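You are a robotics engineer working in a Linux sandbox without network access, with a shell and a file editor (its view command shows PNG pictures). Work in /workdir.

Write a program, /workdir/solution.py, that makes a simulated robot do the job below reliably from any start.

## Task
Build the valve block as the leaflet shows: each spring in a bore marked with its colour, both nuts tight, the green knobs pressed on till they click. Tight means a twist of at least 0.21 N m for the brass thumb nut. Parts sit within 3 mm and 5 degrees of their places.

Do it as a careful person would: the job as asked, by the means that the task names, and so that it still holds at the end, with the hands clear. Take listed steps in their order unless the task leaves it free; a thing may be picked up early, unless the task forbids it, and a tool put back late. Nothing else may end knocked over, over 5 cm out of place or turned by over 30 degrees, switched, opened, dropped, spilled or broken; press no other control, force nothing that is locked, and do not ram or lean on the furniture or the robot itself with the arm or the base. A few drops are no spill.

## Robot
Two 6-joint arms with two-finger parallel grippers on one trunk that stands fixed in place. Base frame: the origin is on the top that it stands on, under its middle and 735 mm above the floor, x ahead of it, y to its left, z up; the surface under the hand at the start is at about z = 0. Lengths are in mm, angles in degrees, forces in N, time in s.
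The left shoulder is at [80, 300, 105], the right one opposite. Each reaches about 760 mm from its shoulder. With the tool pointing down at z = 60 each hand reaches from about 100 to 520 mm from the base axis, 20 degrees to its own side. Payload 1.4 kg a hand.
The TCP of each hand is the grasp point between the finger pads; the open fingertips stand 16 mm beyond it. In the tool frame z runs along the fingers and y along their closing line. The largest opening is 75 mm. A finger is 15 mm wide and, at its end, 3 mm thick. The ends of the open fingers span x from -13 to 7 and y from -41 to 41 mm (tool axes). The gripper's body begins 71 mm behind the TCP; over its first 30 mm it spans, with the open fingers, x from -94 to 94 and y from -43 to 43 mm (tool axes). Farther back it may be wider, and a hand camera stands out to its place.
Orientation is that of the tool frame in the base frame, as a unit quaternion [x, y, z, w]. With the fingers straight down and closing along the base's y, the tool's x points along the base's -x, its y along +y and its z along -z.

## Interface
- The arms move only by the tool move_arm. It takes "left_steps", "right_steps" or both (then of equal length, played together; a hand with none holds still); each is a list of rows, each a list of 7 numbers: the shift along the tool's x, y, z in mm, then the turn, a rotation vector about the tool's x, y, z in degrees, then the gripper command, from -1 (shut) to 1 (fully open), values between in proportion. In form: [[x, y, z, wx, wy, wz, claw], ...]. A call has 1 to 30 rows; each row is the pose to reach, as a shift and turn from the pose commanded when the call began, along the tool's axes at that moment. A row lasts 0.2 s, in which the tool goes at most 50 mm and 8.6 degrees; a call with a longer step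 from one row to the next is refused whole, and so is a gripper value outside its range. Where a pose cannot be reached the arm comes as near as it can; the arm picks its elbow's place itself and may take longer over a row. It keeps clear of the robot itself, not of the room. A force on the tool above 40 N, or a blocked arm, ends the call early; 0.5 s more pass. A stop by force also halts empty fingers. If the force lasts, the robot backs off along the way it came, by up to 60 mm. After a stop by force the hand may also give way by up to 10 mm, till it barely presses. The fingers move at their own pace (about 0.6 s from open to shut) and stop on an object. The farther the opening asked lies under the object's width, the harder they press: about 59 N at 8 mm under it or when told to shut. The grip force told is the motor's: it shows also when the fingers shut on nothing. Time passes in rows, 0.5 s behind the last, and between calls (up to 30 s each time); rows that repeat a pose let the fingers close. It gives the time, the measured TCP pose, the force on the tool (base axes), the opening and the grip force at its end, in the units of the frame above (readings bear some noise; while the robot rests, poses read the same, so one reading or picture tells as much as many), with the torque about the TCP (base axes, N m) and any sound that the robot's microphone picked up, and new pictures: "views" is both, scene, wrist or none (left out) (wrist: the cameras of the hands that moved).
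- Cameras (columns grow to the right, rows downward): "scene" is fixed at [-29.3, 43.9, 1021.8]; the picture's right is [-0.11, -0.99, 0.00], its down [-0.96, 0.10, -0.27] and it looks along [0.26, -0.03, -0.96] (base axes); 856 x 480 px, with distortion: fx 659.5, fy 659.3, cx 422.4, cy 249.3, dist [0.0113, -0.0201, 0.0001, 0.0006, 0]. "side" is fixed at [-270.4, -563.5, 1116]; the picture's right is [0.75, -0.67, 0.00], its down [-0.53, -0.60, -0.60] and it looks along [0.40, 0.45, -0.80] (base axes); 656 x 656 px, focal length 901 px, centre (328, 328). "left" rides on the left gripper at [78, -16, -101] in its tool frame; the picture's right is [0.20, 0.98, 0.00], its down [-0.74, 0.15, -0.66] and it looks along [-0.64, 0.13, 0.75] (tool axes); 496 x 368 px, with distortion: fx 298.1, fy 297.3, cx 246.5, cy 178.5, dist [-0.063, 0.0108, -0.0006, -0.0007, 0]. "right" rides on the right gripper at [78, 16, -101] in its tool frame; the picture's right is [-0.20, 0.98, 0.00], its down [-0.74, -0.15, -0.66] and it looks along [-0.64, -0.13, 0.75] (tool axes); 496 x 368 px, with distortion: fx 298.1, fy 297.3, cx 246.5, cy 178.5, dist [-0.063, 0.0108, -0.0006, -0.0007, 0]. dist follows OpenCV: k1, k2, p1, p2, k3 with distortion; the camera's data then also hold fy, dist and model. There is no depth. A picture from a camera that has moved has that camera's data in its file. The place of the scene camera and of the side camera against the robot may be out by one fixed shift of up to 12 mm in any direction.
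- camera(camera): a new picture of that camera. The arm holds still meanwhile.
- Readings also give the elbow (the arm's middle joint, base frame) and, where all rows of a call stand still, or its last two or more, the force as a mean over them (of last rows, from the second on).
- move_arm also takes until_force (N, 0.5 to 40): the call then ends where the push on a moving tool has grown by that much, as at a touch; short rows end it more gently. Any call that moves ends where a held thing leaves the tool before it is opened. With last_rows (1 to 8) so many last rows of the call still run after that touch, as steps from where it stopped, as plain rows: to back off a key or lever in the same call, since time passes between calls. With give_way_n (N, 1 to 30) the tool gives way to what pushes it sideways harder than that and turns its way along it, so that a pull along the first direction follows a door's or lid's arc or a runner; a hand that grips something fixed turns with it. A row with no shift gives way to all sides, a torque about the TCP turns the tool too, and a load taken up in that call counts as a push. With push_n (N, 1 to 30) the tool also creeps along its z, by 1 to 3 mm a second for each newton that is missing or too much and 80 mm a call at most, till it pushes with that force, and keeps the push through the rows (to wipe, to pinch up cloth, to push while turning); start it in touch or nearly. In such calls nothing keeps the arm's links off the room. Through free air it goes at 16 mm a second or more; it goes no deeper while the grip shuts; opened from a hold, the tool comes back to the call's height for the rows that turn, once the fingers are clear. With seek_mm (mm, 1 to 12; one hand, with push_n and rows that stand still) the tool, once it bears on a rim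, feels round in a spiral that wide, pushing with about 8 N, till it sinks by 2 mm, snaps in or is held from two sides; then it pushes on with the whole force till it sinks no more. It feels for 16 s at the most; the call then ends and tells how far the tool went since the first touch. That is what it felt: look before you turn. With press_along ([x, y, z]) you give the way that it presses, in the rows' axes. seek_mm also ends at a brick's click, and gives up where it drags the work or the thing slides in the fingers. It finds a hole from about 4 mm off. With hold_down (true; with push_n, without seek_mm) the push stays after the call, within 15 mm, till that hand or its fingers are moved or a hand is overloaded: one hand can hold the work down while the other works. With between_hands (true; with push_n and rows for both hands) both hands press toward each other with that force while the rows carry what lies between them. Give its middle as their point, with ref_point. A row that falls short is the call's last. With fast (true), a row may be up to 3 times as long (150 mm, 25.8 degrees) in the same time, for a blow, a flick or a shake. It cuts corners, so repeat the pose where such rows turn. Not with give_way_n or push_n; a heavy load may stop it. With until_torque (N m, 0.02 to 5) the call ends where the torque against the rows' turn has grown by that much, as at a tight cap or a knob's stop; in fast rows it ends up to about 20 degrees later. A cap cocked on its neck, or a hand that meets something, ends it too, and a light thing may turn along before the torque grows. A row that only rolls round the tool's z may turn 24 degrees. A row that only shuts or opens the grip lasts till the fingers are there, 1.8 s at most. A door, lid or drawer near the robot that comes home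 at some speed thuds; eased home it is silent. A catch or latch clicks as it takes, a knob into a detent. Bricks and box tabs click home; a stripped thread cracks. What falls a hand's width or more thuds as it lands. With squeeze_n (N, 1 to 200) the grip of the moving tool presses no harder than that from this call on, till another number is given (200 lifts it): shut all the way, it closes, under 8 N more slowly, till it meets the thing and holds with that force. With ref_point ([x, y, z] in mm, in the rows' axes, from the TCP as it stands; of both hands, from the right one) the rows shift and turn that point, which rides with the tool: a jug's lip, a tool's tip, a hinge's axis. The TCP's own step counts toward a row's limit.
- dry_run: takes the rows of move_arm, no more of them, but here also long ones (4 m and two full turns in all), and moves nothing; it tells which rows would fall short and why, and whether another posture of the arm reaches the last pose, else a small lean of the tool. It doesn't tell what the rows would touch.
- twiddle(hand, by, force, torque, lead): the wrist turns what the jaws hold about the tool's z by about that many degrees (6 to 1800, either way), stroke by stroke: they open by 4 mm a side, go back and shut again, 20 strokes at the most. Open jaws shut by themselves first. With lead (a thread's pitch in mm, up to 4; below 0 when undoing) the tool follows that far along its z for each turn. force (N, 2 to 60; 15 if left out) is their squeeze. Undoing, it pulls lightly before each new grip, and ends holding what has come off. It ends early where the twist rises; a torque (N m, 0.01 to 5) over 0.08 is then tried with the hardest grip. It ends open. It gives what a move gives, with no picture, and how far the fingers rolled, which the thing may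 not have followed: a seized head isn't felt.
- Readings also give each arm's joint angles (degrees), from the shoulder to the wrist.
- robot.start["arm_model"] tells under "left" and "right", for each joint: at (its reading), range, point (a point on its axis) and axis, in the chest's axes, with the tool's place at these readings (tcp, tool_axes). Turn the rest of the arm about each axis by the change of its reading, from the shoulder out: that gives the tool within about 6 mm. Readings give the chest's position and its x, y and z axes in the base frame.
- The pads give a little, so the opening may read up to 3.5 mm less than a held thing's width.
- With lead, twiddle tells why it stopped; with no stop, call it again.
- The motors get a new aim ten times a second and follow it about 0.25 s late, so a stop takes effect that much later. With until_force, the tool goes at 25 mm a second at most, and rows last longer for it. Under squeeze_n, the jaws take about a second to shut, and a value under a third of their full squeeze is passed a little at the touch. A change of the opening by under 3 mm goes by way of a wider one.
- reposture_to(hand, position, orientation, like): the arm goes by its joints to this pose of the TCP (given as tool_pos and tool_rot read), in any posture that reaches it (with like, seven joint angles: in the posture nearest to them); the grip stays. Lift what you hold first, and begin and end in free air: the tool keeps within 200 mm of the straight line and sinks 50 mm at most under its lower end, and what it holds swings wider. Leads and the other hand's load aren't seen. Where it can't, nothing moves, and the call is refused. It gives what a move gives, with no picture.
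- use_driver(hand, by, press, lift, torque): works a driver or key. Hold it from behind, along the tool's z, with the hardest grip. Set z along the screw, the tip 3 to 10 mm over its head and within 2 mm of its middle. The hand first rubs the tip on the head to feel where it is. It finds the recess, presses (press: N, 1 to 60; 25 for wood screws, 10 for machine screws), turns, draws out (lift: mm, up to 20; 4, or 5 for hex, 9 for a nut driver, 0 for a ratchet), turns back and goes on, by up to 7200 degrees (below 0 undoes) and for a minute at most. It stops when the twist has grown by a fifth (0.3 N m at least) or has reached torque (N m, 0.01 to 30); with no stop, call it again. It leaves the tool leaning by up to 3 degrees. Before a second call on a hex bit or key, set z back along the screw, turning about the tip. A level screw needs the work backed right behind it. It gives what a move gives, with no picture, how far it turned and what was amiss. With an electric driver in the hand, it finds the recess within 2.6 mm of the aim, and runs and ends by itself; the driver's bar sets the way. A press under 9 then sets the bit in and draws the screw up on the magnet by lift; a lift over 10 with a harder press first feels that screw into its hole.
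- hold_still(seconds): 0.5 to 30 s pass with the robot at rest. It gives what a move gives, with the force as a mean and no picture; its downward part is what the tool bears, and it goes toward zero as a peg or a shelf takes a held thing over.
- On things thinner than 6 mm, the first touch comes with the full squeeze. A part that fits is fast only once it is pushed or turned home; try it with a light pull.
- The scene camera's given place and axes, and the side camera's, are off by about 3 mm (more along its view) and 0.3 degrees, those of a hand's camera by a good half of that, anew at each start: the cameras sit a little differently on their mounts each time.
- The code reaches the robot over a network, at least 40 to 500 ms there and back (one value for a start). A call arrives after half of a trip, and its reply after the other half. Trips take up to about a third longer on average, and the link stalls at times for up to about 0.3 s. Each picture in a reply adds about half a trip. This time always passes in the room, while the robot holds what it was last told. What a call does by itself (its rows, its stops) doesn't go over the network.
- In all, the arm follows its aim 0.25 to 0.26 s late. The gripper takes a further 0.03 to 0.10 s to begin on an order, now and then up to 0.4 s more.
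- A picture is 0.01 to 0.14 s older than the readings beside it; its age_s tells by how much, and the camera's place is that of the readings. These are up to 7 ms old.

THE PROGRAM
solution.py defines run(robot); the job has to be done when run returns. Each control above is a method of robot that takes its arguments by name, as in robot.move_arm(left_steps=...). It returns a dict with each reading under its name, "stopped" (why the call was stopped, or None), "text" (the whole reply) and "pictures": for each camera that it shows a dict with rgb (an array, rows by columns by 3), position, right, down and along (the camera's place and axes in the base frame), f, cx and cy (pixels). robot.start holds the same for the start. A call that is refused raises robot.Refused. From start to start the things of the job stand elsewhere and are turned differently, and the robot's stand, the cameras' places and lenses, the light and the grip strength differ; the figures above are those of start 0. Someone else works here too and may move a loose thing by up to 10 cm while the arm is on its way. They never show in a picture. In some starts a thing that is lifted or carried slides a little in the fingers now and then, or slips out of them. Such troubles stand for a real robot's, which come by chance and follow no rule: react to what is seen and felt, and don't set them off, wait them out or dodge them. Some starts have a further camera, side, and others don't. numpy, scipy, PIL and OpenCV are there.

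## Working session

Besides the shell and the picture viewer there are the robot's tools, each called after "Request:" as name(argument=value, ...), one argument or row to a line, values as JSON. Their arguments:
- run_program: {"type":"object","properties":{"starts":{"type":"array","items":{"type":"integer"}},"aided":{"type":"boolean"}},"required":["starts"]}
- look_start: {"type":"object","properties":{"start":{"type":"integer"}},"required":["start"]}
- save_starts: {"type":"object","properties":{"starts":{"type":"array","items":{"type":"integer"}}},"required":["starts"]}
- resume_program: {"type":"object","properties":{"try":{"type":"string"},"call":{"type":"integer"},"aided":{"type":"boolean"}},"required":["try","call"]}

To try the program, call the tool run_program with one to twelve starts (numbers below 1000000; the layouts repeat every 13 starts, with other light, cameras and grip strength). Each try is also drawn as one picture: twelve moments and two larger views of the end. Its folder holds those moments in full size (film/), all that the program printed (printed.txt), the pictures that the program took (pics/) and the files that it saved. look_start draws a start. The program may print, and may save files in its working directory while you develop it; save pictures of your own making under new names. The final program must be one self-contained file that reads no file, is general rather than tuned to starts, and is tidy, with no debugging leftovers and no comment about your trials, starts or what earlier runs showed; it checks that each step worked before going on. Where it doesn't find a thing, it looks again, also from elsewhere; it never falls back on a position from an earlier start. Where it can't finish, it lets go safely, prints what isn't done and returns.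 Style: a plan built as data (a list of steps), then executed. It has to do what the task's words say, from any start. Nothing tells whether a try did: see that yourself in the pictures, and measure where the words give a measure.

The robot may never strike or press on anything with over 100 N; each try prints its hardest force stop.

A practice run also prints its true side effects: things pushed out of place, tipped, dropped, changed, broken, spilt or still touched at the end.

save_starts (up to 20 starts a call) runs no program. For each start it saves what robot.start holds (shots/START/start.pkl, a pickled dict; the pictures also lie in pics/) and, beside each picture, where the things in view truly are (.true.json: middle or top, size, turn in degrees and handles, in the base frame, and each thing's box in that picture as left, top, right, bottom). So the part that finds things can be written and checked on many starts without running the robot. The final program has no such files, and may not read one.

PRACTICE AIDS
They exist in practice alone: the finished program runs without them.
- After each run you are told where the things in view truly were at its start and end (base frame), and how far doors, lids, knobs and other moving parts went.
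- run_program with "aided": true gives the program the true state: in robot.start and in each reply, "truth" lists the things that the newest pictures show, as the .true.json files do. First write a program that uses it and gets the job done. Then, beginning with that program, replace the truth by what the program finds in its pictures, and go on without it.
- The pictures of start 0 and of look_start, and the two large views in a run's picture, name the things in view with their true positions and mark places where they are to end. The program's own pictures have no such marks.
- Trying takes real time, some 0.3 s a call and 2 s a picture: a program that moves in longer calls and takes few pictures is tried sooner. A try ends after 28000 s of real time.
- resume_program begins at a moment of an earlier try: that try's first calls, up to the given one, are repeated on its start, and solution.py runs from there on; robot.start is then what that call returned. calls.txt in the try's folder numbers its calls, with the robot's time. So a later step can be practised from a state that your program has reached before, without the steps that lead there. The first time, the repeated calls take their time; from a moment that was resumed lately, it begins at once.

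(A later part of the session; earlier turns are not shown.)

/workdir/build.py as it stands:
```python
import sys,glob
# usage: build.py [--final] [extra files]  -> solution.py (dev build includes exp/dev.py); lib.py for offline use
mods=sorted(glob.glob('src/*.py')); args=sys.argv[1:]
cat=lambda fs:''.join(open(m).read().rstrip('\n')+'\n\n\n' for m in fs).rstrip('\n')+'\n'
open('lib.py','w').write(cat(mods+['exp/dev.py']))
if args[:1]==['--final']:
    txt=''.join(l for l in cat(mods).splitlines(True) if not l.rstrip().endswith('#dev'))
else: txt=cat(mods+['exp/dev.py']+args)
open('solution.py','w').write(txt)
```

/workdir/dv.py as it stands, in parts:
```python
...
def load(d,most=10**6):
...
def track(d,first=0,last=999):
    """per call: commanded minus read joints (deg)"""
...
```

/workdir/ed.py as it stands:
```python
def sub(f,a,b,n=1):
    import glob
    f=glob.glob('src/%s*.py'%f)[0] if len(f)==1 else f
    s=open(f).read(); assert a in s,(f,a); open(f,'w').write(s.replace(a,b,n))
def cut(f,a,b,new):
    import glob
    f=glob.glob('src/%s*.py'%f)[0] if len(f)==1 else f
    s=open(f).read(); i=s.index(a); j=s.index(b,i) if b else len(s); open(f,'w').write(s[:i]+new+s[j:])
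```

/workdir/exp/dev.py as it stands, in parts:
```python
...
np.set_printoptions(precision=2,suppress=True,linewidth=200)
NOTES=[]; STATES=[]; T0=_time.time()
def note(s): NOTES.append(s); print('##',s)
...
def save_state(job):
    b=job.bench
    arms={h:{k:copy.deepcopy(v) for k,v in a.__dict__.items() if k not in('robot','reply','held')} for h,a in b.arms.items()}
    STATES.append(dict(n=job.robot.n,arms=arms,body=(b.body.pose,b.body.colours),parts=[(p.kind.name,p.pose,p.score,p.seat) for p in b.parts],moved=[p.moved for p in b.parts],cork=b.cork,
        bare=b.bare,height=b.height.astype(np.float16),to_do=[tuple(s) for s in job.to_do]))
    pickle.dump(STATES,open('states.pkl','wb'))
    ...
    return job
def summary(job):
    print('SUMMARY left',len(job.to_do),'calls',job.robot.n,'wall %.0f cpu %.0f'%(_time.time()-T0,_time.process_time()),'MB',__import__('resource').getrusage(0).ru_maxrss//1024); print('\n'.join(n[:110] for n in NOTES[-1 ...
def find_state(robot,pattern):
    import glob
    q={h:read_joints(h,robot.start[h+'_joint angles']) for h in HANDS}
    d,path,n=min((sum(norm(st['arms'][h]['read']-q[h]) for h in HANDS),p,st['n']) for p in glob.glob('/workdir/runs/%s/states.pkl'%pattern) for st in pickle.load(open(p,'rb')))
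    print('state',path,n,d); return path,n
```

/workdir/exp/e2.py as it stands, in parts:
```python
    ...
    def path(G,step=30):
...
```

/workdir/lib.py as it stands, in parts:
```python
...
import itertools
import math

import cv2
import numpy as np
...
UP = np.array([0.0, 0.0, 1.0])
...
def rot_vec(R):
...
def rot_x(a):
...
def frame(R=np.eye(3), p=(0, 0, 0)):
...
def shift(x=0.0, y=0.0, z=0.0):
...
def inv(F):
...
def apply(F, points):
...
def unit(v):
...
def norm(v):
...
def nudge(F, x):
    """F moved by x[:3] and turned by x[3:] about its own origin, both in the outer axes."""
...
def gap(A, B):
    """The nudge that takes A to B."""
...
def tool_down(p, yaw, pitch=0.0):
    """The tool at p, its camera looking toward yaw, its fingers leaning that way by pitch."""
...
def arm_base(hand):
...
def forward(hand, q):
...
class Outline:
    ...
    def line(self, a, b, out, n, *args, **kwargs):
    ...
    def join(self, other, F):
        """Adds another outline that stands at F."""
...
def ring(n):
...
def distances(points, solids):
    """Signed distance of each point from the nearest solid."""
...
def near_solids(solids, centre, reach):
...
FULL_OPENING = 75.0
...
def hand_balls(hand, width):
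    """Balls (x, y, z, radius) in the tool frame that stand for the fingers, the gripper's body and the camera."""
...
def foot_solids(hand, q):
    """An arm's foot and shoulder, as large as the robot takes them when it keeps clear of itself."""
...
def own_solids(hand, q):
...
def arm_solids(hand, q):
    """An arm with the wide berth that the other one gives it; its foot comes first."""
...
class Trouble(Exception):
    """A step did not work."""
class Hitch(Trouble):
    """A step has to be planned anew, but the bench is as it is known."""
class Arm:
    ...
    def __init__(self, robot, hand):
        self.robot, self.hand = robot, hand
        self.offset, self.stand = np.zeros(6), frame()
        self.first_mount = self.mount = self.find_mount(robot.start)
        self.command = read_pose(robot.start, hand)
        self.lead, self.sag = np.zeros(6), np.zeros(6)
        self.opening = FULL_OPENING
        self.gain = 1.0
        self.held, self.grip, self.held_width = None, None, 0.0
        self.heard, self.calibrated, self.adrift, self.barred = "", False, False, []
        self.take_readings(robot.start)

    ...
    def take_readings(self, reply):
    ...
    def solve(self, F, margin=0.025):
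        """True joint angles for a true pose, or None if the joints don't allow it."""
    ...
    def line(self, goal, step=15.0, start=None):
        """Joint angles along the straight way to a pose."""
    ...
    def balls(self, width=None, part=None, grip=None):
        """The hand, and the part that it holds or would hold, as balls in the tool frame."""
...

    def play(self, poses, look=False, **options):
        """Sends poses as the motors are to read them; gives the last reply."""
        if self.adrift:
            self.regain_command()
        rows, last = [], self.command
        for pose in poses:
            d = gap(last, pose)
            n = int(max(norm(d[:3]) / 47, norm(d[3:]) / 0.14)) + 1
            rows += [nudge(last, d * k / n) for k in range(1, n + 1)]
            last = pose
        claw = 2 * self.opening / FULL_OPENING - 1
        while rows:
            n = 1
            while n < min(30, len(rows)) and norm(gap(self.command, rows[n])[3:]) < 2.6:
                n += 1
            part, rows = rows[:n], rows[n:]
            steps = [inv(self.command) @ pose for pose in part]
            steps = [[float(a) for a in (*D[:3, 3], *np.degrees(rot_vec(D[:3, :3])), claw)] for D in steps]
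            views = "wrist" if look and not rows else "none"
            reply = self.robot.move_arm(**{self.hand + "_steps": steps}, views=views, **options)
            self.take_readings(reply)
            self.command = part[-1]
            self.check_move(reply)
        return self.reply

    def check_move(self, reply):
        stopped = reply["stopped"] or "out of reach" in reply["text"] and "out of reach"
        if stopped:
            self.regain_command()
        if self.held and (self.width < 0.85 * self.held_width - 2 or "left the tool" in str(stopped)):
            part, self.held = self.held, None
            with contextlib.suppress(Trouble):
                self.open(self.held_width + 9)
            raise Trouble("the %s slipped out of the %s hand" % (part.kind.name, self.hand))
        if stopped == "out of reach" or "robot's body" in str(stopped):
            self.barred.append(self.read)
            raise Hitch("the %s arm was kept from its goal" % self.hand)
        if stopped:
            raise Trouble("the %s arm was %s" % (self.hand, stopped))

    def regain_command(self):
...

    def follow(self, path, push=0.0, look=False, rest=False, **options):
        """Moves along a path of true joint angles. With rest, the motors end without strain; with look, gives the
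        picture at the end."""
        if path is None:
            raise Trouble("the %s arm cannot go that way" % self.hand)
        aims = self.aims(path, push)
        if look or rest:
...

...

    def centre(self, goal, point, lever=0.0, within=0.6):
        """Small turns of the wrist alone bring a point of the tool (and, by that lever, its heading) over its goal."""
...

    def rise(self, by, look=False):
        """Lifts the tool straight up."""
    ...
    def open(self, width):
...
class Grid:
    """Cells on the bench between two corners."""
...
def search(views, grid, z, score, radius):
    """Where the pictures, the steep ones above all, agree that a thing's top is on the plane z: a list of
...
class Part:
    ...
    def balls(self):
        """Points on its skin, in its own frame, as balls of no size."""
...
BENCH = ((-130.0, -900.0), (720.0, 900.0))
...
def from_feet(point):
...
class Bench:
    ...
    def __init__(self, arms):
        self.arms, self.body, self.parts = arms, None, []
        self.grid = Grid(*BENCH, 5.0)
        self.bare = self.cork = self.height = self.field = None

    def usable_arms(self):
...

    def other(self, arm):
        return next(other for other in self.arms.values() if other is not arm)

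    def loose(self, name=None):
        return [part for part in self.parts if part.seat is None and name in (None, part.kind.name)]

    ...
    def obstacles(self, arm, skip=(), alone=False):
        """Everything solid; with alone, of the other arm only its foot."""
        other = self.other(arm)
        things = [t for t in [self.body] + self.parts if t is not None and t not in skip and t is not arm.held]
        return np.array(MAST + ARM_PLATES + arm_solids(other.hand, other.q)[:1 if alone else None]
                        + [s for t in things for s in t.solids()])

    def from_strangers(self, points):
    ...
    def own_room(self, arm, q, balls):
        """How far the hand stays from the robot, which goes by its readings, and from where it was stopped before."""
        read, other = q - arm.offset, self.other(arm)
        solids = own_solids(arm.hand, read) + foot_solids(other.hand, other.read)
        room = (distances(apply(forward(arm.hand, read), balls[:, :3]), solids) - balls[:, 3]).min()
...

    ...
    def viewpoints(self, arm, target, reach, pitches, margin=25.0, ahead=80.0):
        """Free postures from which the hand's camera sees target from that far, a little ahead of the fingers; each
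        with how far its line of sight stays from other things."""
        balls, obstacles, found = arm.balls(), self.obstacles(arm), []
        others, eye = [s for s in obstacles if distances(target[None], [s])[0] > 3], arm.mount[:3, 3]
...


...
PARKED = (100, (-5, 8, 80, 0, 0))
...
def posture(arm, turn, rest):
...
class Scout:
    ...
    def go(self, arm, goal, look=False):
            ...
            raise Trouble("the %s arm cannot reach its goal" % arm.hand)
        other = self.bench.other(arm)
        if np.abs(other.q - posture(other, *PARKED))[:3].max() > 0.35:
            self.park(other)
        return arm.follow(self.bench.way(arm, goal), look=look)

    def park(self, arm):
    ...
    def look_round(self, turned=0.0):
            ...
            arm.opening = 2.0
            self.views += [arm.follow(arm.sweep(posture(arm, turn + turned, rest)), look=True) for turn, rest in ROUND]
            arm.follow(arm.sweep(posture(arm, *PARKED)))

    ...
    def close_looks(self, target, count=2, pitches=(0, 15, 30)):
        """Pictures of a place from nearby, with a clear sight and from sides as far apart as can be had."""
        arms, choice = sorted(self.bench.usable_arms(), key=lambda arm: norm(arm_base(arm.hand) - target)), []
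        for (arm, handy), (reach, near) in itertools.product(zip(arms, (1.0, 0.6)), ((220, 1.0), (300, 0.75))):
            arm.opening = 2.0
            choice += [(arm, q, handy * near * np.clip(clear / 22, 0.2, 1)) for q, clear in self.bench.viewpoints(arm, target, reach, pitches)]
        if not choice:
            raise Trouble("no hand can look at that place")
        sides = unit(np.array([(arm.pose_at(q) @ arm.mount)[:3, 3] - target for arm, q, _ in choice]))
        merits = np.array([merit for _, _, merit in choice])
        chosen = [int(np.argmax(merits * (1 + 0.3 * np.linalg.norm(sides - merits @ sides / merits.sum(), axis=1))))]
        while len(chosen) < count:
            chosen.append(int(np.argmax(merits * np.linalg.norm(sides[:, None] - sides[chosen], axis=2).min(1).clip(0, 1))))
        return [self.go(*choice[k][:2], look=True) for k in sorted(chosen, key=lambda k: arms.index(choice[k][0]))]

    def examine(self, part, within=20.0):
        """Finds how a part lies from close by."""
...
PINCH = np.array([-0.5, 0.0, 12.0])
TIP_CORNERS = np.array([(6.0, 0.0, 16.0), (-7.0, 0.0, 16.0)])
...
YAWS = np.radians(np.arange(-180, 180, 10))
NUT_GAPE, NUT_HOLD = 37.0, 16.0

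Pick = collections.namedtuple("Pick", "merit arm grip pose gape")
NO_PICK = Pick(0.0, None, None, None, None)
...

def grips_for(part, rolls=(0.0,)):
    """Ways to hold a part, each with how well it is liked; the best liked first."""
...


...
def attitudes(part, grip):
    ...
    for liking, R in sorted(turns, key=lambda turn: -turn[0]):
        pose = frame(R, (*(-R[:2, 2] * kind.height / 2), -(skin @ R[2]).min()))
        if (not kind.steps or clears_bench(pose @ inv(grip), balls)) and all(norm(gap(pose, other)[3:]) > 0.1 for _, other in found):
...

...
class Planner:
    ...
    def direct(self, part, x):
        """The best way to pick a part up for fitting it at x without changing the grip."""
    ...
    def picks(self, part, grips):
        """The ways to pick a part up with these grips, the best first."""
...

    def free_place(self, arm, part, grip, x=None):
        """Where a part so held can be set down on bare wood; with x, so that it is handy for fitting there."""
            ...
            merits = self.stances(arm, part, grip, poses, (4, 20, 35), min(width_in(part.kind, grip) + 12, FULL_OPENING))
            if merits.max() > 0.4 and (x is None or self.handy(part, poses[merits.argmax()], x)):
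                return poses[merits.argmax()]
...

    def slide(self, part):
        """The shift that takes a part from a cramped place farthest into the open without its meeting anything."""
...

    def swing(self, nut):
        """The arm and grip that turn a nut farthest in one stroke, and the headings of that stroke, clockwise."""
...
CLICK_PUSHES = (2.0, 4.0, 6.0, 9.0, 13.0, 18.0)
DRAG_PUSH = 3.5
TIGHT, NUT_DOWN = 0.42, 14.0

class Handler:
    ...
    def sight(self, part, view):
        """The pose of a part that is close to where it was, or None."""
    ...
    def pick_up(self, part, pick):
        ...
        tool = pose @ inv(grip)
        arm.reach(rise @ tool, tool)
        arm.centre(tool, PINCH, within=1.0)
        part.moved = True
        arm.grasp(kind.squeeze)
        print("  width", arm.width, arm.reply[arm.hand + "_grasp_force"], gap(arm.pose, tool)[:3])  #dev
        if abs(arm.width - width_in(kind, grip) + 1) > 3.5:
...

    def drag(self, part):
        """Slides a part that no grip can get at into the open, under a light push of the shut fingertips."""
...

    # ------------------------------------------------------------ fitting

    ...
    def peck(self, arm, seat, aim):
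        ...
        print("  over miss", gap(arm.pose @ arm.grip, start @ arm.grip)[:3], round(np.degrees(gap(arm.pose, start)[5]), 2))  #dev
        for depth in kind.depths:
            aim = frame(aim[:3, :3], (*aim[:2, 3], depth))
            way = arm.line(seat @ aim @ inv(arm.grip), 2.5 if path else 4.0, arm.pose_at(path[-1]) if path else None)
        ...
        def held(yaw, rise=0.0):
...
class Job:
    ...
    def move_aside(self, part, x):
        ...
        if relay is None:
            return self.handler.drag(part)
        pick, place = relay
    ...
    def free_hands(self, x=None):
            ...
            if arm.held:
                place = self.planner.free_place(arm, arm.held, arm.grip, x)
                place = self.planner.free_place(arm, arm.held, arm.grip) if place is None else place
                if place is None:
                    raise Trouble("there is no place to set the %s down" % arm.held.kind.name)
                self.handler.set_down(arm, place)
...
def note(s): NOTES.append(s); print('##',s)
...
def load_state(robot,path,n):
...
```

```bash
cd /workdir; cat > /tmp/a.py <<'E'
import sys; sys.path.insert(0,'/workdir')
from dv import *
for s,a,b in((77,547,551),(77,564,568),(72,299,303),(75,99,103),(70,89,93),(76,168,172)):
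    print('==',s)
    job=load_state(None,f'runs/029_start{s}/states.pkl',a)
    print({h:np.degrees(x.sag) for h,x in job.bench.arms.items()})
    track(f'runs/029_start{s}',a+1,b+1)
E
python3 /tmp/a.py
```

```text
== 77
{'left': array([ 0.  , -0.07,  0.18, -0.28, -0.06, -0.06]), 'right': array([0., 0., 0., 0., 0., 0.])}
548 l 19 t1369.2 moved [-46.6   50.62 -58.49  -1.48  -1.31  16.6 ] lag [ 0.02  0.55  0.61 -0.47  0.16 -0.04] w 39.5 
549 l 8 t1371.8 moved [ 0.02  0.93  4.47 -5.21  0.2   0.03] lag [-0.07  0.41  0.64 -0.55 -0.01 -0.01] w 39.5 
550 l 3 t1373.2 moved [ 0.11  0.08 -0.09  0.1  -0.22 -0.05] lag [-0.13 -0.06  0.35 -0.11  0.06  0.02] w 39.5 
551 l 3 t1374.5 moved [ 0.01 -0.06  0.06 -0.06 -0.   -0.01] lag [-0.03  0.08  0.2   0.01 -0.24 -0.01] w 39.5 
552 l 3 t1375.9 moved [ 0.05 -0.04 -0.02  0.06  0.    0.01] lag [-0.07  0.05  0.28 -0.08 -0.26 -0.02] w 39.5 
== 77
{'left': array([-0.03,  0.02,  0.29, -0.34, -0.04, -0.05]), 'right': array([0., 0., 0., 0., 0., 0.])}
565 l 19 t1405.3 moved [-50.1   54.02 -56.47   2.32   1.24  20.31] lag [-0.26  0.34  0.77 -0.37  0.13  0.28] w 40.3 
566 l 7 t1407.6 moved [-0.21  0.66  4.39 -4.93  0.21  0.25] lag [-0.15  0.33  1.16 -0.88 -0.06  0.12] w 40.3 
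567 l 3 t1409.0 moved [-0.02 -0.03  0.08  0.24 -0.36 -0.02] lag [-0.05  0.14  0.29 -0.22 -0.03  0.07] w 40.3 
568 l 1 t1410.8 moved [ 0.05  0.    0.09 -0.04  0.    0.07] lag [-0.09  0.13  0.19 -0.18 -0.03  0.01] w 20.3 
569 l 5 t1412.8 moved [ 0.13  0.88 -6.51  6.17 -0.   -0.14] lag [-0.16 -0.51  0.66 -0.66 -0.05  0.1 ] w 20.3 
== 72
{'left': array([-0.04, -0.19,  0.13, -0.13, -0.01, -0.07]), 'right': array([-0.07, -0.09, -0.1 , -0.05, -0.05,  0.08])}
300 l 21 t940.7 moved [  9.92  21.55 -25.73  15.16 -30.21 -90.97] lag [ 0.05 -0.47 -0.6   0.25 -0.11  0.02] w 67.9 
301 l 7 t943.0 moved [ 0.22 -0.21  5.55 -5.69 -0.28  0.02] lag [ 0.14 -0.44 -0.4   0.26 -0.06 -0.05] w 67.9 
302 l 3 t944.5 moved [ 0.14  0.1   0.26 -0.46  0.2  -0.08] lag [-0.12 -0.37 -0.22  0.18  0.19 -0.04] w 67.9 
303 l 1 t946.0 moved [-0.15 -0.03  0.02  0.05  0.07  0.08] lag [ 0.02 -0.33 -0.24  0.13  0.11 -0.13] w 49.8 
304 l 5 t947.6 moved [ 0.07 -0.21 -5.46  5.57 -0.   -0.01] lag [-0.03 -1.18 -0.94 -0.02  0.12 -0.09] w 49.8 
== 75
{'left': array([ 0.03,  0.01, -0.11, -0.07,  0.05, -0.02]), 'right': array([0., 0., 0., 0., 0., 0.])}
100 l 17 t325.0 moved [ 28.4   50.03 -67.06 -15.86  -1.71   1.51] lag [-0.03 -0.61 -0.92  0.32  0.01 -0.11] w 43.1 
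101 l 9 t327.6 moved [-0.06 -1.19  8.25 -7.83 -0.   -0.03] lag [-0.09  0.2  -1.6   0.83  0.11  0.02] w 43.1 
102 l 3 t328.9 moved [ 0.02  0.03  0.24 -0.86 -0.11  0.13] lag [-0.03  0.04 -0.44  0.37 -0.11  0.  ] w 43.1 
103 l 1 t330.3 moved [ 0.05 -0.02  0.05 -0.06 -0.15 -0.07] lag [-0.08  0.06 -0.49  0.43  0.04  0.07] w 24.0 
104 l 5 t332.0 moved [-0.01  0.16 -6.58  5.87  0.03  0.02] lag [-0.01  0.27 -0.69  0.1   0.04 -0.01] w 24.0 
== 70
{'left': array([0., 0., 0., 0., 0., 0.]), 'right': array([-0.01,  0.02,  0.01, -0.06, -0.02,  0.06])}
90 r 16 t334.4 moved [ 39.94  50.13 -62.09   9.29   8.35 -79.9 ] lag [-0.01 -0.82  0.55 -0.28  0.19 -0.04] w 42.5 
91 r 8 t337.1 moved [-0.15 -0.55  7.97 -7.55  0.23 -0.02] lag [ 0.07 -0.67  0.12  0.03  0.01  0.05] w 42.5 
92 r 1 t338.2 moved [-0.01  0.05 -0.14  0.26 -0.01  0.02] lag [ 0.07 -0.71  0.26 -0.23  0.02  0.03] w 23.8 
93 r 5 t340.0 moved [-0.05  0.12 -5.76  5.63 -0.   -0.01] lag [ 0.   -0.3  -0.28  0.08  0.31  0.13] w 23.8 
94 r 19 t345.2 moved [-34.2  -40.45  51.2   -1.51  -5.07  74.51] lag [-0.2  -0.36  0.11  0.02  0.15  0.26] w 23.8 
== 76
{'left': array([ 0.1 , -0.25,  0.45, -0.36,  0.05, -0.11]), 'right': array([-0.03, -0.07,  0.05, -0.12, -0.08,  0.01])}
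169 r 30 t558.7 moved [-149.06  -33.14   29.01    2.53    3.48   41.57] lag [-0.21 -0.63  0.51 -0.12  0.28  0.27] w 14.8 
170 r 3 t560.0 moved [-7.64 -1.68  1.77  0.02  0.11  2.19] lag [-0.41 -0.72  0.5  -0.19  0.36  0.27] w 14.8 
171 l 30 t567.1 moved [-128.18   41.16  -46.08   -2.34   -3.19    1.83] lag [-0.05  0.29  0.11 -0.3   0.08 -0.09] w 25.0 
172 l 12 t570.4 moved [-32.53  10.05  -5.78  -4.83  -0.38   0.25] lag [ 0.1  -1.38  0.9  -0.37  0.08 -0.28] w 25.0 
173 l 10 t573.3 moved [ 0.11 -2.34 11.91 -9.93 -0.05 -0.29] lag [-0.01 -0.82  0.53 -0.2   0.14  0.  ] w 25.0 
```

```bash
cd /workdir; cp -r src old/src_029b; cat > solution.py <<'E'
def run(robot):
    r = robot.start
    for mode in ("reposture", "plain"):
        for k in range(8):
            r = robot.move_arm(right_steps=[[1.0, 0, 0, 0, 0, 0, 1]], views="none")
            if mode == "reposture":
                r = robot.reposture_to(hand="left", position=r["left_tool_pos"], orientation=r["left_tool_rot"], like=r["left_joint angles"])
            print(mode, r["right_tool_pos"], r["left_tool_pos"], r["left_joint angles"])
    print(r["text"][-300:])
E
```

```text
(no output)
```

Request:
run_program(
  starts=[0],
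)

```text
start 0: the program ran to its end; ended at 19 s after 24 calls; force stops 0; side effects: none; picture: runs/030_start0/film.png
truly, at the start (base frame, mm): valve liner middle [322.0, 127.0, 22.0], turned -74.0 degrees; valve spring middle [230.0, -148.0, 29.0], turned -95.0 degrees; valve spool middle [286.0, -114.0, 37.0], turned -95.0 degrees; valve liner middle [376.0, -85.0, 22.0], turned 2.0 degrees; valve spring middle [234.0, -109.0, 29.0], turned -95.0 degrees; valve spool middle [282.0, -153.0, 37.0], turned -95.0 degrees; valve liner middle [226.0, 389.0, 22.0], turned -151.0 degrees; valve spring middle [227.0, -188.0, 29.0], turned -95.0 degrees; valve spool middle [278.0, -193.0, 37.0], turned -95.0 degrees; valve liner middle [307.0, 34.0, 22.0], turned -86.0 degrees; valve spring middle [223.0, -228.0, 29.0], turned -95.0 degrees; valve spool middle [275.0, -233.0, 37.0], turned -95.0 degrees; fibre gasket middle [297.0, 285.0, 15.0], turned -92.0 degrees; valve cover middle [238.0, 251.0, 21.0], turned 178.0 degrees; spool knob middle [224.0, 231.0, 8.0], turned -61.0 degrees; spool knob middle [-17.0, -150.0, 8.0], turned -164.0 degrees
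truly, at the end (base frame, mm): valve liner middle [322.0, 127.0, 22.0], turned -74.0 degrees; valve spring middle [230.0, -148.0, 29.0], turned -95.0 degrees; valve spool middle [286.0, -114.0, 37.0], turned -95.0 degrees; valve liner middle [376.0, -85.0, 22.0], turned 2.0 degrees; valve spring middle [234.0, -109.0, 29.0], turned -95.0 degrees; valve spool middle [282.0, -153.0, 37.0], turned -95.0 degrees; valve liner middle [226.0, 389.0, 22.0], turned -151.0 degrees; valve spring middle [227.0, -188.0, 29.0], turned -95.0 degrees; valve spool middle [278.0, -193.0, 37.0], turned -95.0 degrees; valve liner middle [307.0, 34.0, 22.0], turned -86.0 degrees; valve spring middle [223.0, -228.0, 29.0], turned -95.0 degrees; valve spool middle [275.0, -233.0, 37.0], turned -95.0 degrees; fibre gasket middle [297.0, 285.0, 15.0], turned -92.0 degrees; valve cover middle [238.0, 251.0, 21.0], turned 178.0 degrees; spool knob middle [224.0, 231.0, 8.0], turned -61.0 degrees; spool knob middle [-17.0, -150.0, 8.0], turned -164.0 degrees
reposture [396.6, -295.1, 124.0] [396.9, 294.8, 124.2] [0.6, 24.9, 0.0, 74.4, 81.1, 89.5, 0.5]
reposture [395.7, -295.6, 123.1] [396.9, 294.9, 124.2] [0.6, 24.9, 0.0, 74.4, 81.1, 89.5, 0.5]
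reposture [394.1, -295.5, 122.1] [396.9, 294.9, 124.3] [0.6, 24.9, 0.0, 74.4, 81.1, 89.5, 0.5]
reposture [392.6, -295.5, 121.9] [396.9, 294.9, 124.3] [0.6, 24.9, 0.0, 74.4, 81.1, 89.5, 0.5]
reposture [391.6, -295.4, 121.5] [396.9, 294.9, 124.3] [0.6, 24.9, 0.0, 74.4, 81.1, 89.5, 0.5]
reposture [391.0, -295.7, 122.1] [396.9, 294.9, 124.3] [0.6, 24.9, 0.0, 74.4, 81.1, 89.5, 0.5]
reposture [389.4, -295.5, 122.1] [396.9, 294.9, 124.3] [0.6, 24.9, 0.0, 74.4, 81.1, 89.5, 0.5]
reposture [389.3, -295.5, 122.1] [396.9, 294.9, 124.3] [0.6, 24.9, 0.0, 74.4, 81.1, 89.5, 0.5]
plain [387.4, -295.7, 121.9] [396.9, 295.0, 124.3] [0.6, 24.9, 0.0, 74.4, 81.1, 89.5, 0.5]
plain [387.3, -295.7, 121.9] [396.9, 294.9, 124.3] [0.6, 24.9, 0.0, 74.4, 81.1, 89.5, 0.5]
plain [386.3, -296.0, 121.8] [396.9, 295.0, 124.3] [0.6, 24.9, 0.0, 74.4, 81.1, 89.5, 0.5]
plain [385.2, -295.7, 121.9] [396.9, 295.0, 124.3] [0.6, 24.9, 0.0, 74.4, 81.1, 89.5, 0.5]
plain [384.3, -295.9, 121.8] [396.9, 295.0, 124.3] [0.6, 24.9, 0.0, 74.4, 81.1, 89.5, 0.5]
plain [383.7, -295.5, 121.7] [396.9, 295.0, 124.3] [0.6, 24.9, 0.0, 74.4, 81.1, 89.5, 0.5]
plain [381.8, -296.2, 121.9] [396.9, 295.0, 124.3] [0.5, 24.9, 0.0, 74.4, 81.1, 89.5, 0.5]
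plain [381.1, -295.5, 121.8] [397.0, 294.9, 124.3] [0.6, 24.9, 0.0, 74.4, 81.1, 89.5, 0.5]

right_width: 74.8
right_grasp_force: 0.1
right_joint angles: [0.6, 22.3, 0.0, 78.9, 80.6, 89.6, 0.4]
right_elbow: [181.2, -298.3, 350.7]
right joints allow a turn about the tool's z of: [120.0, -120.0]
chest position: [0.0, 0.0, 104.8]
chest axes: [[1.0, 0.0, 0.0], [0.0, 1.0, 0.0], [0.0, 0.0, 1.0]]
```

```bash
cd /workdir
cat > /tmp/e.py <<'E'
import sys; sys.path.insert(0,'/workdir')
from ed import *
sub('d',"        self.robot, self.hand = robot, hand\n","        self.robot, self.hand, self.other = robot, hand, None\n")
cut('d','''    def play(self''','''    def follow(self''','''    def play(self, poses, look=False, **options):
        """Sends poses as the motors are to read them; gives the last reply."""
        rows, claw = [], 2 * self.opening / FULL_OPENING - 1
        if self.adrift:
            self.regain_command()
        for last, pose in zip([self.command] + poses, poses):
            d = gap(last, pose)
            n = int(max(norm(d[:3]) / 47, norm(d[3:]) / 0.14)) + 1
            rows += [nudge(last, d * k / n) for k in range(1, n + 1)]
        while rows:
            n = 1
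            while n < min(30, len(rows)) and norm(gap(self.command, rows[n])[3:]) < 2.6:
                n += 1
            steps = [inv(self.command) @ pose for pose in rows[:n]]
            steps = [[float(a) for a in (*D[:3, 3], *np.degrees(rot_vec(D[:3, :3])), claw)] for D in steps]
            views = "wrist" if look and n == len(rows) else "none"
            reply = self.robot.move_arm(**{self.hand + "_steps": steps}, views=views, **options)
            self.take_readings(reply)
            self.command = rows[n - 1]
            rows = rows[self.check_move(reply, rows[:n]):]
        return reply

    def check_move(self, reply, rows):
        """Tells how many of the rows are done. An arm that is called blocked, but is at its row and bears no force, goes on."""
        stopped = reply["stopped"] or ("out of reach" if "out of reach" in reply["text"] else "")
        if stopped:
            self.other.adrift = True
            self.regain_command()
        if self.held and (self.width < 0.85 * self.held_width - 2 or "left the tool" in stopped):
            part, self.held = self.held, None
            with contextlib.suppress(Trouble):
                self.open(self.held_width + 9)
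            raise Trouble("the %s slipped out of the %s hand" % (part.kind.name, self.hand))
        if stopped == "out of reach" or "robot's body" in stopped:
            self.barred.append(self.read)
            raise Hitch("the %s arm was kept from its goal" % self.hand)
        row = re.search(r"row (\\d+).*blocked", stopped)
        done = min(int(row[1]), len(rows)) if row else len(rows)
        if stopped and not (row and norm(gap(self.command, rows[done - 1])[:3]) < 12 and norm(reply[self.hand + "_ft_force"]) < 8):
            raise Trouble("the %s arm was %s" % (self.hand, stopped))
        return done

    def regain_command(self):
        """After a stop, which changes both arms' commanded poses, sets this one's to where its tool stands."""
        self.command, self.lead, self.adrift = forward(self.hand, self.read), np.zeros(6), True
        with contextlib.suppress(self.robot.Refused):
            self.take_readings(self.robot.reposture_to(
                hand=self.hand, position=[float(a) for a in self.command[:3, 3]],
                orientation=[float(a) for a in Rotation.from_matrix(self.command[:3, :3]).as_quat()],
                like=self.reply[self.hand + "_joint angles"]))
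            self.adrift = False

''')
sub('d','''    def centre(self, goal''','''    def settle(self, goal, within):
        """Makes up for the height by which the rubbing joints have missed a pose."""
        for share in (0.3, 0.7):
            miss = gap(self.pose, goal)[2]
            if abs(miss) > within:
                self.follow(self.line(shift(z=share * miss) @ goal, 3.0), rest=True)

    def centre(self, goal''')
sub('a','import math\n','import math\nimport re\n')
cut('i','    def other(self, arm)','    def loose(','')
sub('i','''        self.grid = Grid(*BENCH, 5.0)
''','''        arms["left"].other, arms["right"].other = arms["right"], arms["left"]
        self.grid = Grid(*BENCH, 5.0)
''')
sub('i','''        other = self.other(arm)
        things''','''        things''')
sub('i','arm_solids(other.hand, other.q)','arm_solids(arm.other.hand, arm.other.q)')
sub('i','''        read, other = q - arm.offset, self.other(arm)
        solids = own_solids(arm.hand, read) + foot_solids(other.hand, other.read)''','''        read = q - arm.offset
        solids = own_solids(arm.hand, read) + foot_solids(arm.other.hand, arm.other.read)''')
sub('j','''        other = self.bench.other(arm)
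        if np.abs(other.q - posture(other, *PARKED))[:3].max() > 0.35:
            self.park(other)''','''        if np.abs(arm.other.q - posture(arm.other, *PARKED))[:3].max() > 0.35:
            self.park(arm.other)''')
sub('exp/dev.py',"('robot','reply','held')","('robot','reply','held','other')")
sub('exp/dev.py',"NOTES=[];","""import builtins, sys as _sys
DEV=open('dev.txt','w') if _sys.argv[0:1]!=['-c'] and __name__!='lib' else None
def print(*a,**k):
    builtins.print(*a,**k,**({'file':DEV,'flush':True} if DEV else {}))
NOTES=[];""")
cut('exp/dev.py','def summary(job)','def find_state',"""def summary(job):
    builtins.print('left',len(job.to_do),'calls',job.robot.n,'wall %.0f cpu %.0f'%(_time.time()-T0,_time.process_time())); builtins.print('\\n'.join(n[:100] for n in [n for n in NOTES if n.startswith('TROUBLE')][-4:]))
""")
E
python3 /tmp/e.py; grep -n 'bench.other\|self.other(' src/*.py; grep -n 'Arm(' dv.py t*.py | head -5
```

```text
dv.py:16:    arms={h:Arm(Fake(L[0][2]),h) for h in HANDS}; V=[]
dv.py:71:    L=load(d); cmd={h:read_pose(L[0][2],h) for h in HANDS}; arms={h:Arm(Fake(L[0][2]),h) for h in HANDS}; prev={h:arms[h].read for h in HANDS}
```

```bash
cd /workdir; python3 - <<'E'
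from ed import *
sub('d','''        if stopped == "out of reach" or "robot's body" in stopped:''','''        if "left the tool" in stopped:
            raise Hitch("the %s hand lost its grip" % self.hand)
        if stopped == "out of reach" or "robot's body" in stopped:''')
sub('i','balls, obstacles, found = arm.balls(), self.obstacles(arm), []','balls, obstacles, found = arm.balls(), self.obstacles(arm, alone=True), []')
E
python3 build.py; cat > /tmp/a.py <<'E'
import sys; sys.path.insert(0,'/workdir')
from dv import *
import time
job=load_state(None,'runs/029_start70/states.pkl',403); b=job.bench
for a in b.arms.values(): a.opening=2.; a.width=2.
for p in [(140,-316,8),(72,-418,8),(128,-250,8),(144,-306,8),(122,376,8),(-17,-150,8),(72,-172,8),(70,0,8),(520,592,22),(0,420,8),(120,300,8),(-40,-300,8),(490,0,8)]:
    p=np.array(p,float); t=time.time(); print(p)
    for a in b.arms.values():
        for margin,ahead in ((25,80),(12,80),(12,140),(12,30)):
            print('   ',a.hand,margin,ahead,[[len(b.viewpoints(a,p,r,(pi,),margin,ahead)) for pi in (-28,-15,0,15,30,45)] for r in (170,220,300,400,500)]) if norm(p-arm_base(a.hand))<700 else 0
E
python3 /tmp/a.py | sed 's/, //g' | head -70
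```

```text
[ 140. -316.    8.]
    left 25 80 [[000000][000000][000033][000023][000033]]
    left 12 80 [[000000][000001][000044][000033][000034]]
    left 12 140 [[000000][000002][000025][000034][000004]]
    left 12 30 [[000000][000012][000042][000032][000033]]
    right 25 80 [[000000][000000][000000][000000][000000]]
    right 12 80 [[000000][320000][000000][000000][000000]]
    right 12 140 [[210000][1162000][000000][000000][000000]]
    right 12 30 [[000000][000000][000000][000000][000000]]
[  72. -418.    8.]
    right 25 80 [[300000][81113400][000000][000000][000000]]
    right 12 80 [[863000][101713800][000000][000000][000000]]
    right 12 140 [[9106400][91613800][000000][000000][000000]]
    right 12 30 [[000000][111310400][000000][000000][000000]]
[ 128. -250.    8.]
    left 25 80 [[000000][000062][000053][000044][000033]]
    left 12 80 [[000003][000074][000064][000044][000033]]
    left 12 140 [[000005][000064][000064][000034][000013]]
    left 12 30 [[000012][000332][000453][000133][000042]]
    right 25 80 [[000000][000000][000000][000000][000000]]
    right 12 80 [[000000][742000][000000][000000][000000]]
    right 12 140 [[222000][994000][000000][000000][000000]]
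    right 12 30 [[000000][200000][000000][000000][000000]]
[ 144. -306.    8.]
    left 25 80 [[000000][000001][000053][000033][000033]]
    left 12 80 [[000000][000012][000053][000034][000034]]
    left 12 140 [[000000][000002][000045][000034][000004]]
    left 12 30 [[000000][000022][000052][000032][000042]]
    right 25 80 [[000000][000000][000000][000000][000000]]
    right 12 80 [[000000][720000][000000][000000][000000]]
    right 12 140 [[320000][873000][000000][000000][000000]]
    right 12 30 [[000000][000000][000000][000000][000000]]
[122. 376.   8.]
    left 25 80 [[000000][061000][000000][000000][000000]]
    left 12 80 [[010000][2108000][000000][000000][000000]]
    left 12 140 [[421000][5148200][000000][000000][000000]]
    left 12 30 [[000000][185100][000000][000000][000000]]
    right 25 80 [[000000][000000][000002][000003][000003]]
    right 12 80 [[000000][000000][000002][000003][000003]]
    right 12 140 [[000000][000001][000003][000003][000003]]
    right 12 30 [[000000][000001][000012][000022][000012]]
[ -17. -150.    8.]
    left 25 80 [[223032][220342][000133][000013][000000]]
    left 12 80 [[234743][220442][000233][000013][000000]]
    left 12 140 [[223744][210643][100232][000023][000000]]
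    left 12 30 [[235633][221532][000333][000132][000001]]
    right 25 80 [[233021][463920][000100][000000][000000]]
    right 12 80 [[349662][5961230][000200][000000][000000]]
    right 12 140 [[3410363][5891250][000200][000000][000000]]
    right 12 30 [[346441][41161120][120000][000000][000000]]
[  72. -172.    8.]
    left 25 80 [[000002][220754][000354][000033][000011]]
    left 12 80 [[220063][220774][000354][000033][000011]]
    left 12 140 [[025784][210884][000354][000043][000001]]
    left 12 30 [[000763][240953][100644][000232][000011]]
    right 25 80 [[232500][512151100][000000][000000][000000]]
    right 12 80 [[57121140][714171120][000000][000000][000000]]
    right 12 140 [[37111250][713171040][000000][000000][000000]]
    right 12 30 [[5812500][91413700][000000][000000][000000]]
[70.  0.  8.]
    left 25 80 [[600002][400364][210662][000010][000000]]
    left 12 80 [[610024][410775][210663][000010][000000]]
    left 12 140 [[690005][450775][320663][000010][000000]]
    left 12 30 [[100034][200755][319752][000000][000000]]
    right 25 80 [[600000][400151][220661][000010][000000]]
    right 12 80 [[620013][420664][220661][000010][000000]]
    right 12 140 [[690005][460776][320663][000010][000000]]
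    right 12 30 [[200032][200661][308742][000010][000000]]
[520. 592.  22.]
    left 25 80 [[000000][000000][000000][000057][000035]]
```

```bash
cd /workdir; python3 - <<'E'
from ed import *
cut('k','    def slide(self, part)','    def swing(self','''    def slides(self, part):
        """The shifts that take a part from a cramped place without its meeting anything, the farthest into the open first."""
        skin, obstacles = part.skin(), self.bench.obstacles(self.bench.usable_arms()[0], [part], alone=True)
        skin[:, 2] = np.maximum(skin[:, 2], 3.0)

        def room(way):
            return float(np.minimum(distances(skin + way, obstacles), self.bench.from_strangers(skin + way)).min())

        ways = [far * way for far in (35, 55, 75) for way in ring(24)
                if all(room(step * way) > min(room(0.0), 5) - 1 for step in range(5, far + 10, 5))]
        return sorted(ways, key=lambda way: norm(way) / 20 - min(room(way) + 10, from_feet(part.middle + way) - 85, 55))

    def shove(self, part):
        """An arm, its tool's pose with the fingertips as a fork behind a part, and the way to push that into the open."""
        for way in self.slides(part):
            behind = part.middle * (1, 1, 0) - unit(way) * (((part.middle - part.skin()) @ unit(way)).max() + STAND_OFF)
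            best = (0.0, None, None)
            for arm in self.bench.usable_arms():
                balls = hand_balls(arm.hand, 0.9 * part.kind.radius)
                before, during = (near_solids(self.bench.obstacles(arm, skip, alone=True), behind, 500) for skip in ([], [part]))
                for pitch, roll in itertools.product(np.radians([0, -16, 12, -32]), np.radians([0, 11, -11, 22, -22, 33, -33])):
                    R = tool_down(behind, math.atan2(-way[1], -way[0]), pitch)[:3, :3] @ rot_x(roll)
                    tool = frame(R, behind - R @ TIP_CORNERS[0])
                    tool[2, 3] += 3.0 - apply(tool, balls[:, :3])[:, 2].min()
                    postures = [arm.solve(shift(*by) @ tool, 0.04) for by in (25 * UP, 0 * UP, way / 2, way)]
                    if all(q is not None for q in postures):
                        rooms = [self.bench.room(arm, q, balls, during) for q in postures]
                        apart = min(self.bench.room(arm, q, balls, before) for q in postures[:2])
                        merit = (apart > 1.5) * (min(*rooms, 12) - 2 - abs(pitch) - abs(roll))
                        best = (merit, arm, tool) if merit > best[0] else best
            if best[0]:
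                return best[1], best[2], way
        raise Trouble("no hand can get at the %s" % part.kind.name)

''')
sub('k','NUT_GAPE, NUT_HOLD = 37.0, 16.0\n','NUT_GAPE, NUT_HOLD = 37.0, 16.0\nSTAND_OFF = 6.0\n')
sub('k','''def grips_for(part''','''def overhang(grip):
    """How far the fingertips reach below the foot of an upright part so held."""
    return max(-apply(inv(grip), TIP_CORNERS)[:, 2].min(), 0.0)


def grips_for(part''')
sub('k','''-(skin @ R[2]).min()))''','''-(skin @ R[2]).min() + (0.0 if kind.steps else overhang(grip))))''')
sub('k','''    def free_place(self, arm, part, grip, x=None):''','''    def free_place(self, arm, part, grip, x=None, least_merit=0.4):''')
sub('k','if merits.max() > 0.4 and (x is None','if merits.max() > least_merit and (x is None')
sub('l','DRAG_PUSH = 3.5\n','')
cut('l','    def drag(self, part)','    # ------------------------------------------------------------ fitting','''    def shove(self, part):
        """Pushes a part that no grip can get at along the bench, into the open."""
        self.scout.examine(part)
        arm, tool, way = self.planner.shove(part)
        note("shove %s %s by %s %s tool z %s call %d" % (part.kind.name, part.pose[:3, 3], way, arm.hand, tool[:3, 2], arm.robot.n))  #dev
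        arm.opening = 0.9 * part.kind.radius
        pose = self.sight(part, self.scout.go(arm, arm.solve(shift(z=25) @ tool), look=True))
        pose = part.pose if pose is None else pose
        tool = shift(*(pose - part.pose)[:2, 3]) @ tool
        arm.reach(shift(z=25) @ tool, tool)
        arm.settle(tool, 2.0)
        print("  behind", gap(tool, arm.pose)[:3], arm.reply[arm.hand + "_ft_force"])  #dev
        part.pose, part.moved = shift(*way - STAND_OFF * unit(way)) @ pose, True
        arm.reach(shift(*way) @ tool, shift(*way - 4 * unit(way)) @ tool, step=3.0)
        print("  shoved", gap(tool, arm.pose)[:3], arm.reply[arm.hand + "_ft_force"])  #dev
        arm.rise(25)
        self.scout.examine(part, 60.0)

''')
sub('m','self.handler.drag(part)','self.handler.shove(part)')
sub('l','''        arm.reach(rise @ tool, tool)
        arm.centre(tool, PINCH, within=1.0)''','''        arm.reach(rise @ tool, tool)
        print("  reached", gap(arm.pose, tool)[:3])  #dev
        thin = kind.height - apply(inv(grip), TIP_CORNERS)[:, 2].min() < 3
        arm.settle(shift(z=-1.0 * thin) @ tool, 1.2 if thin else 2.2)
        arm.centre(tool, PINCH, within=1.0)''')
sub('l','''        for depth in kind.depths:
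            aim =''','''        for depth in np.maximum(kind.depths, -np.inf if kind.steps else kind.home + overhang(arm.grip) + 1):
            aim =''')
cut('m','''                place = self.planner.free_place(arm, arm.held, arm.grip, x)''','''                if place is None:
                    raise''','''                places = (self.planner.free_place(arm, arm.held, arm.grip, *wish) for wish in ((x,), (None,), (None, 0.0)))
                place = next((place for place in places if place is not None), None)
''')
cut('j','''        arms, choice = sorted(self.bench.usable''','''        sides = unit(''','''        arms, choice = sorted(self.bench.usable_arms(), key=lambda arm: norm(arm_base(arm.hand) - target)), []
        for reaches, pitches, margin in (((220, 300), pitches, 25.0), ((220, 400), np.arange(-30, 46, 15), 12.0)):
            for (arm, handy), (reach, near) in itertools.product(zip(arms, (1.0, 0.6)), zip(reaches, (1.0, 0.75))):
                arm.opening = 2.0
                choice += [(arm, q, handy * near * np.clip(clear / 22, 0.2, 1))
                           for q, clear in self.bench.viewpoints(arm, target, reach, pitches, margin)]
            if len(choice) >= count:
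                break
        if not choice:
            raise Trouble("no hand can look at that place")
''')
sub('j','posture(arm, turn + turned, rest)','posture(arm, min(turn + turned, 115), rest)')
E
python3 build.py; cat > /tmp/a.py <<'E'
import sys; sys.path.insert(0,'/workdir')
from dv import *
import time
for s,name,at in ((66,'knob',(72,-418)),(70,'nut',(140,-316)),(74,'knob',(128,-250)),(76,'nut',(148,-300)),(77,'nut',(122,376))):
    st=pickle.load(open(f'runs/029_start{s}/states.pkl','rb'))
    n=[x['n'] for x in st if x['to_do'] and x['to_do'][0][1]=='nut'][0]
    job=load_state(None,f'runs/029_start{s}/states.pkl',n); b=job.bench
    p=min(b.loose(name),key=lambda p:norm(p.pose[:2,3]-at)); t=time.time()
    print(s,name,p.pose[:3,3],'direct %.2f'%job.planner.direct(p,57.).merit,'picks',[round(k.merit,2) for k in job.planner.picks(p,grips_for(p))[:3]])
    try:
        arm,tool,way=job.planner.shove(p); print('  shove',arm.hand,way,tool[:3,3],tool[:3,2],'%.1fs'%(time.time()-t))
        p.pose=shift(*way-6*unit(way))@p.pose; print('  then direct %.2f'%job.planner.direct(p,57.).merit,p.pose[:3,3])
    except Trouble as e: print('  ',e)
E
python3 /tmp/a.py
```

```text
66 knob [  70. -418.    0.] direct 0.00 picks []
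   no hand can get at the knob
70 nut [ 140. -316.    0.] direct 0.00 picks []
   no hand can get at the nut
74 knob [ 126. -248.    0.] direct 0.20 picks [np.float64(0.22), np.float64(0.1)]
  shove right [-9.79 74.36  0.  ] [ 137.59 -269.29   20.75] [-0.54 -0.07 -0.84] 7.1s
  then direct 0.95 [ 116.99 -179.59    0.  ]
76 nut [ 148. -300.    0.] direct 0.06 picks [np.float64(0.08)]
  shove right [ 9.79 74.36  0.  ] [ 153.77 -322.97   22.18] [-0.56 -0.1  -0.82] 7.3s
  then direct 0.71 [ 157.01 -231.59    0.  ]
77 nut [122. 376.   0.] direct 0.15 picks [np.float64(0.17)]
   no hand can get at the nut
```

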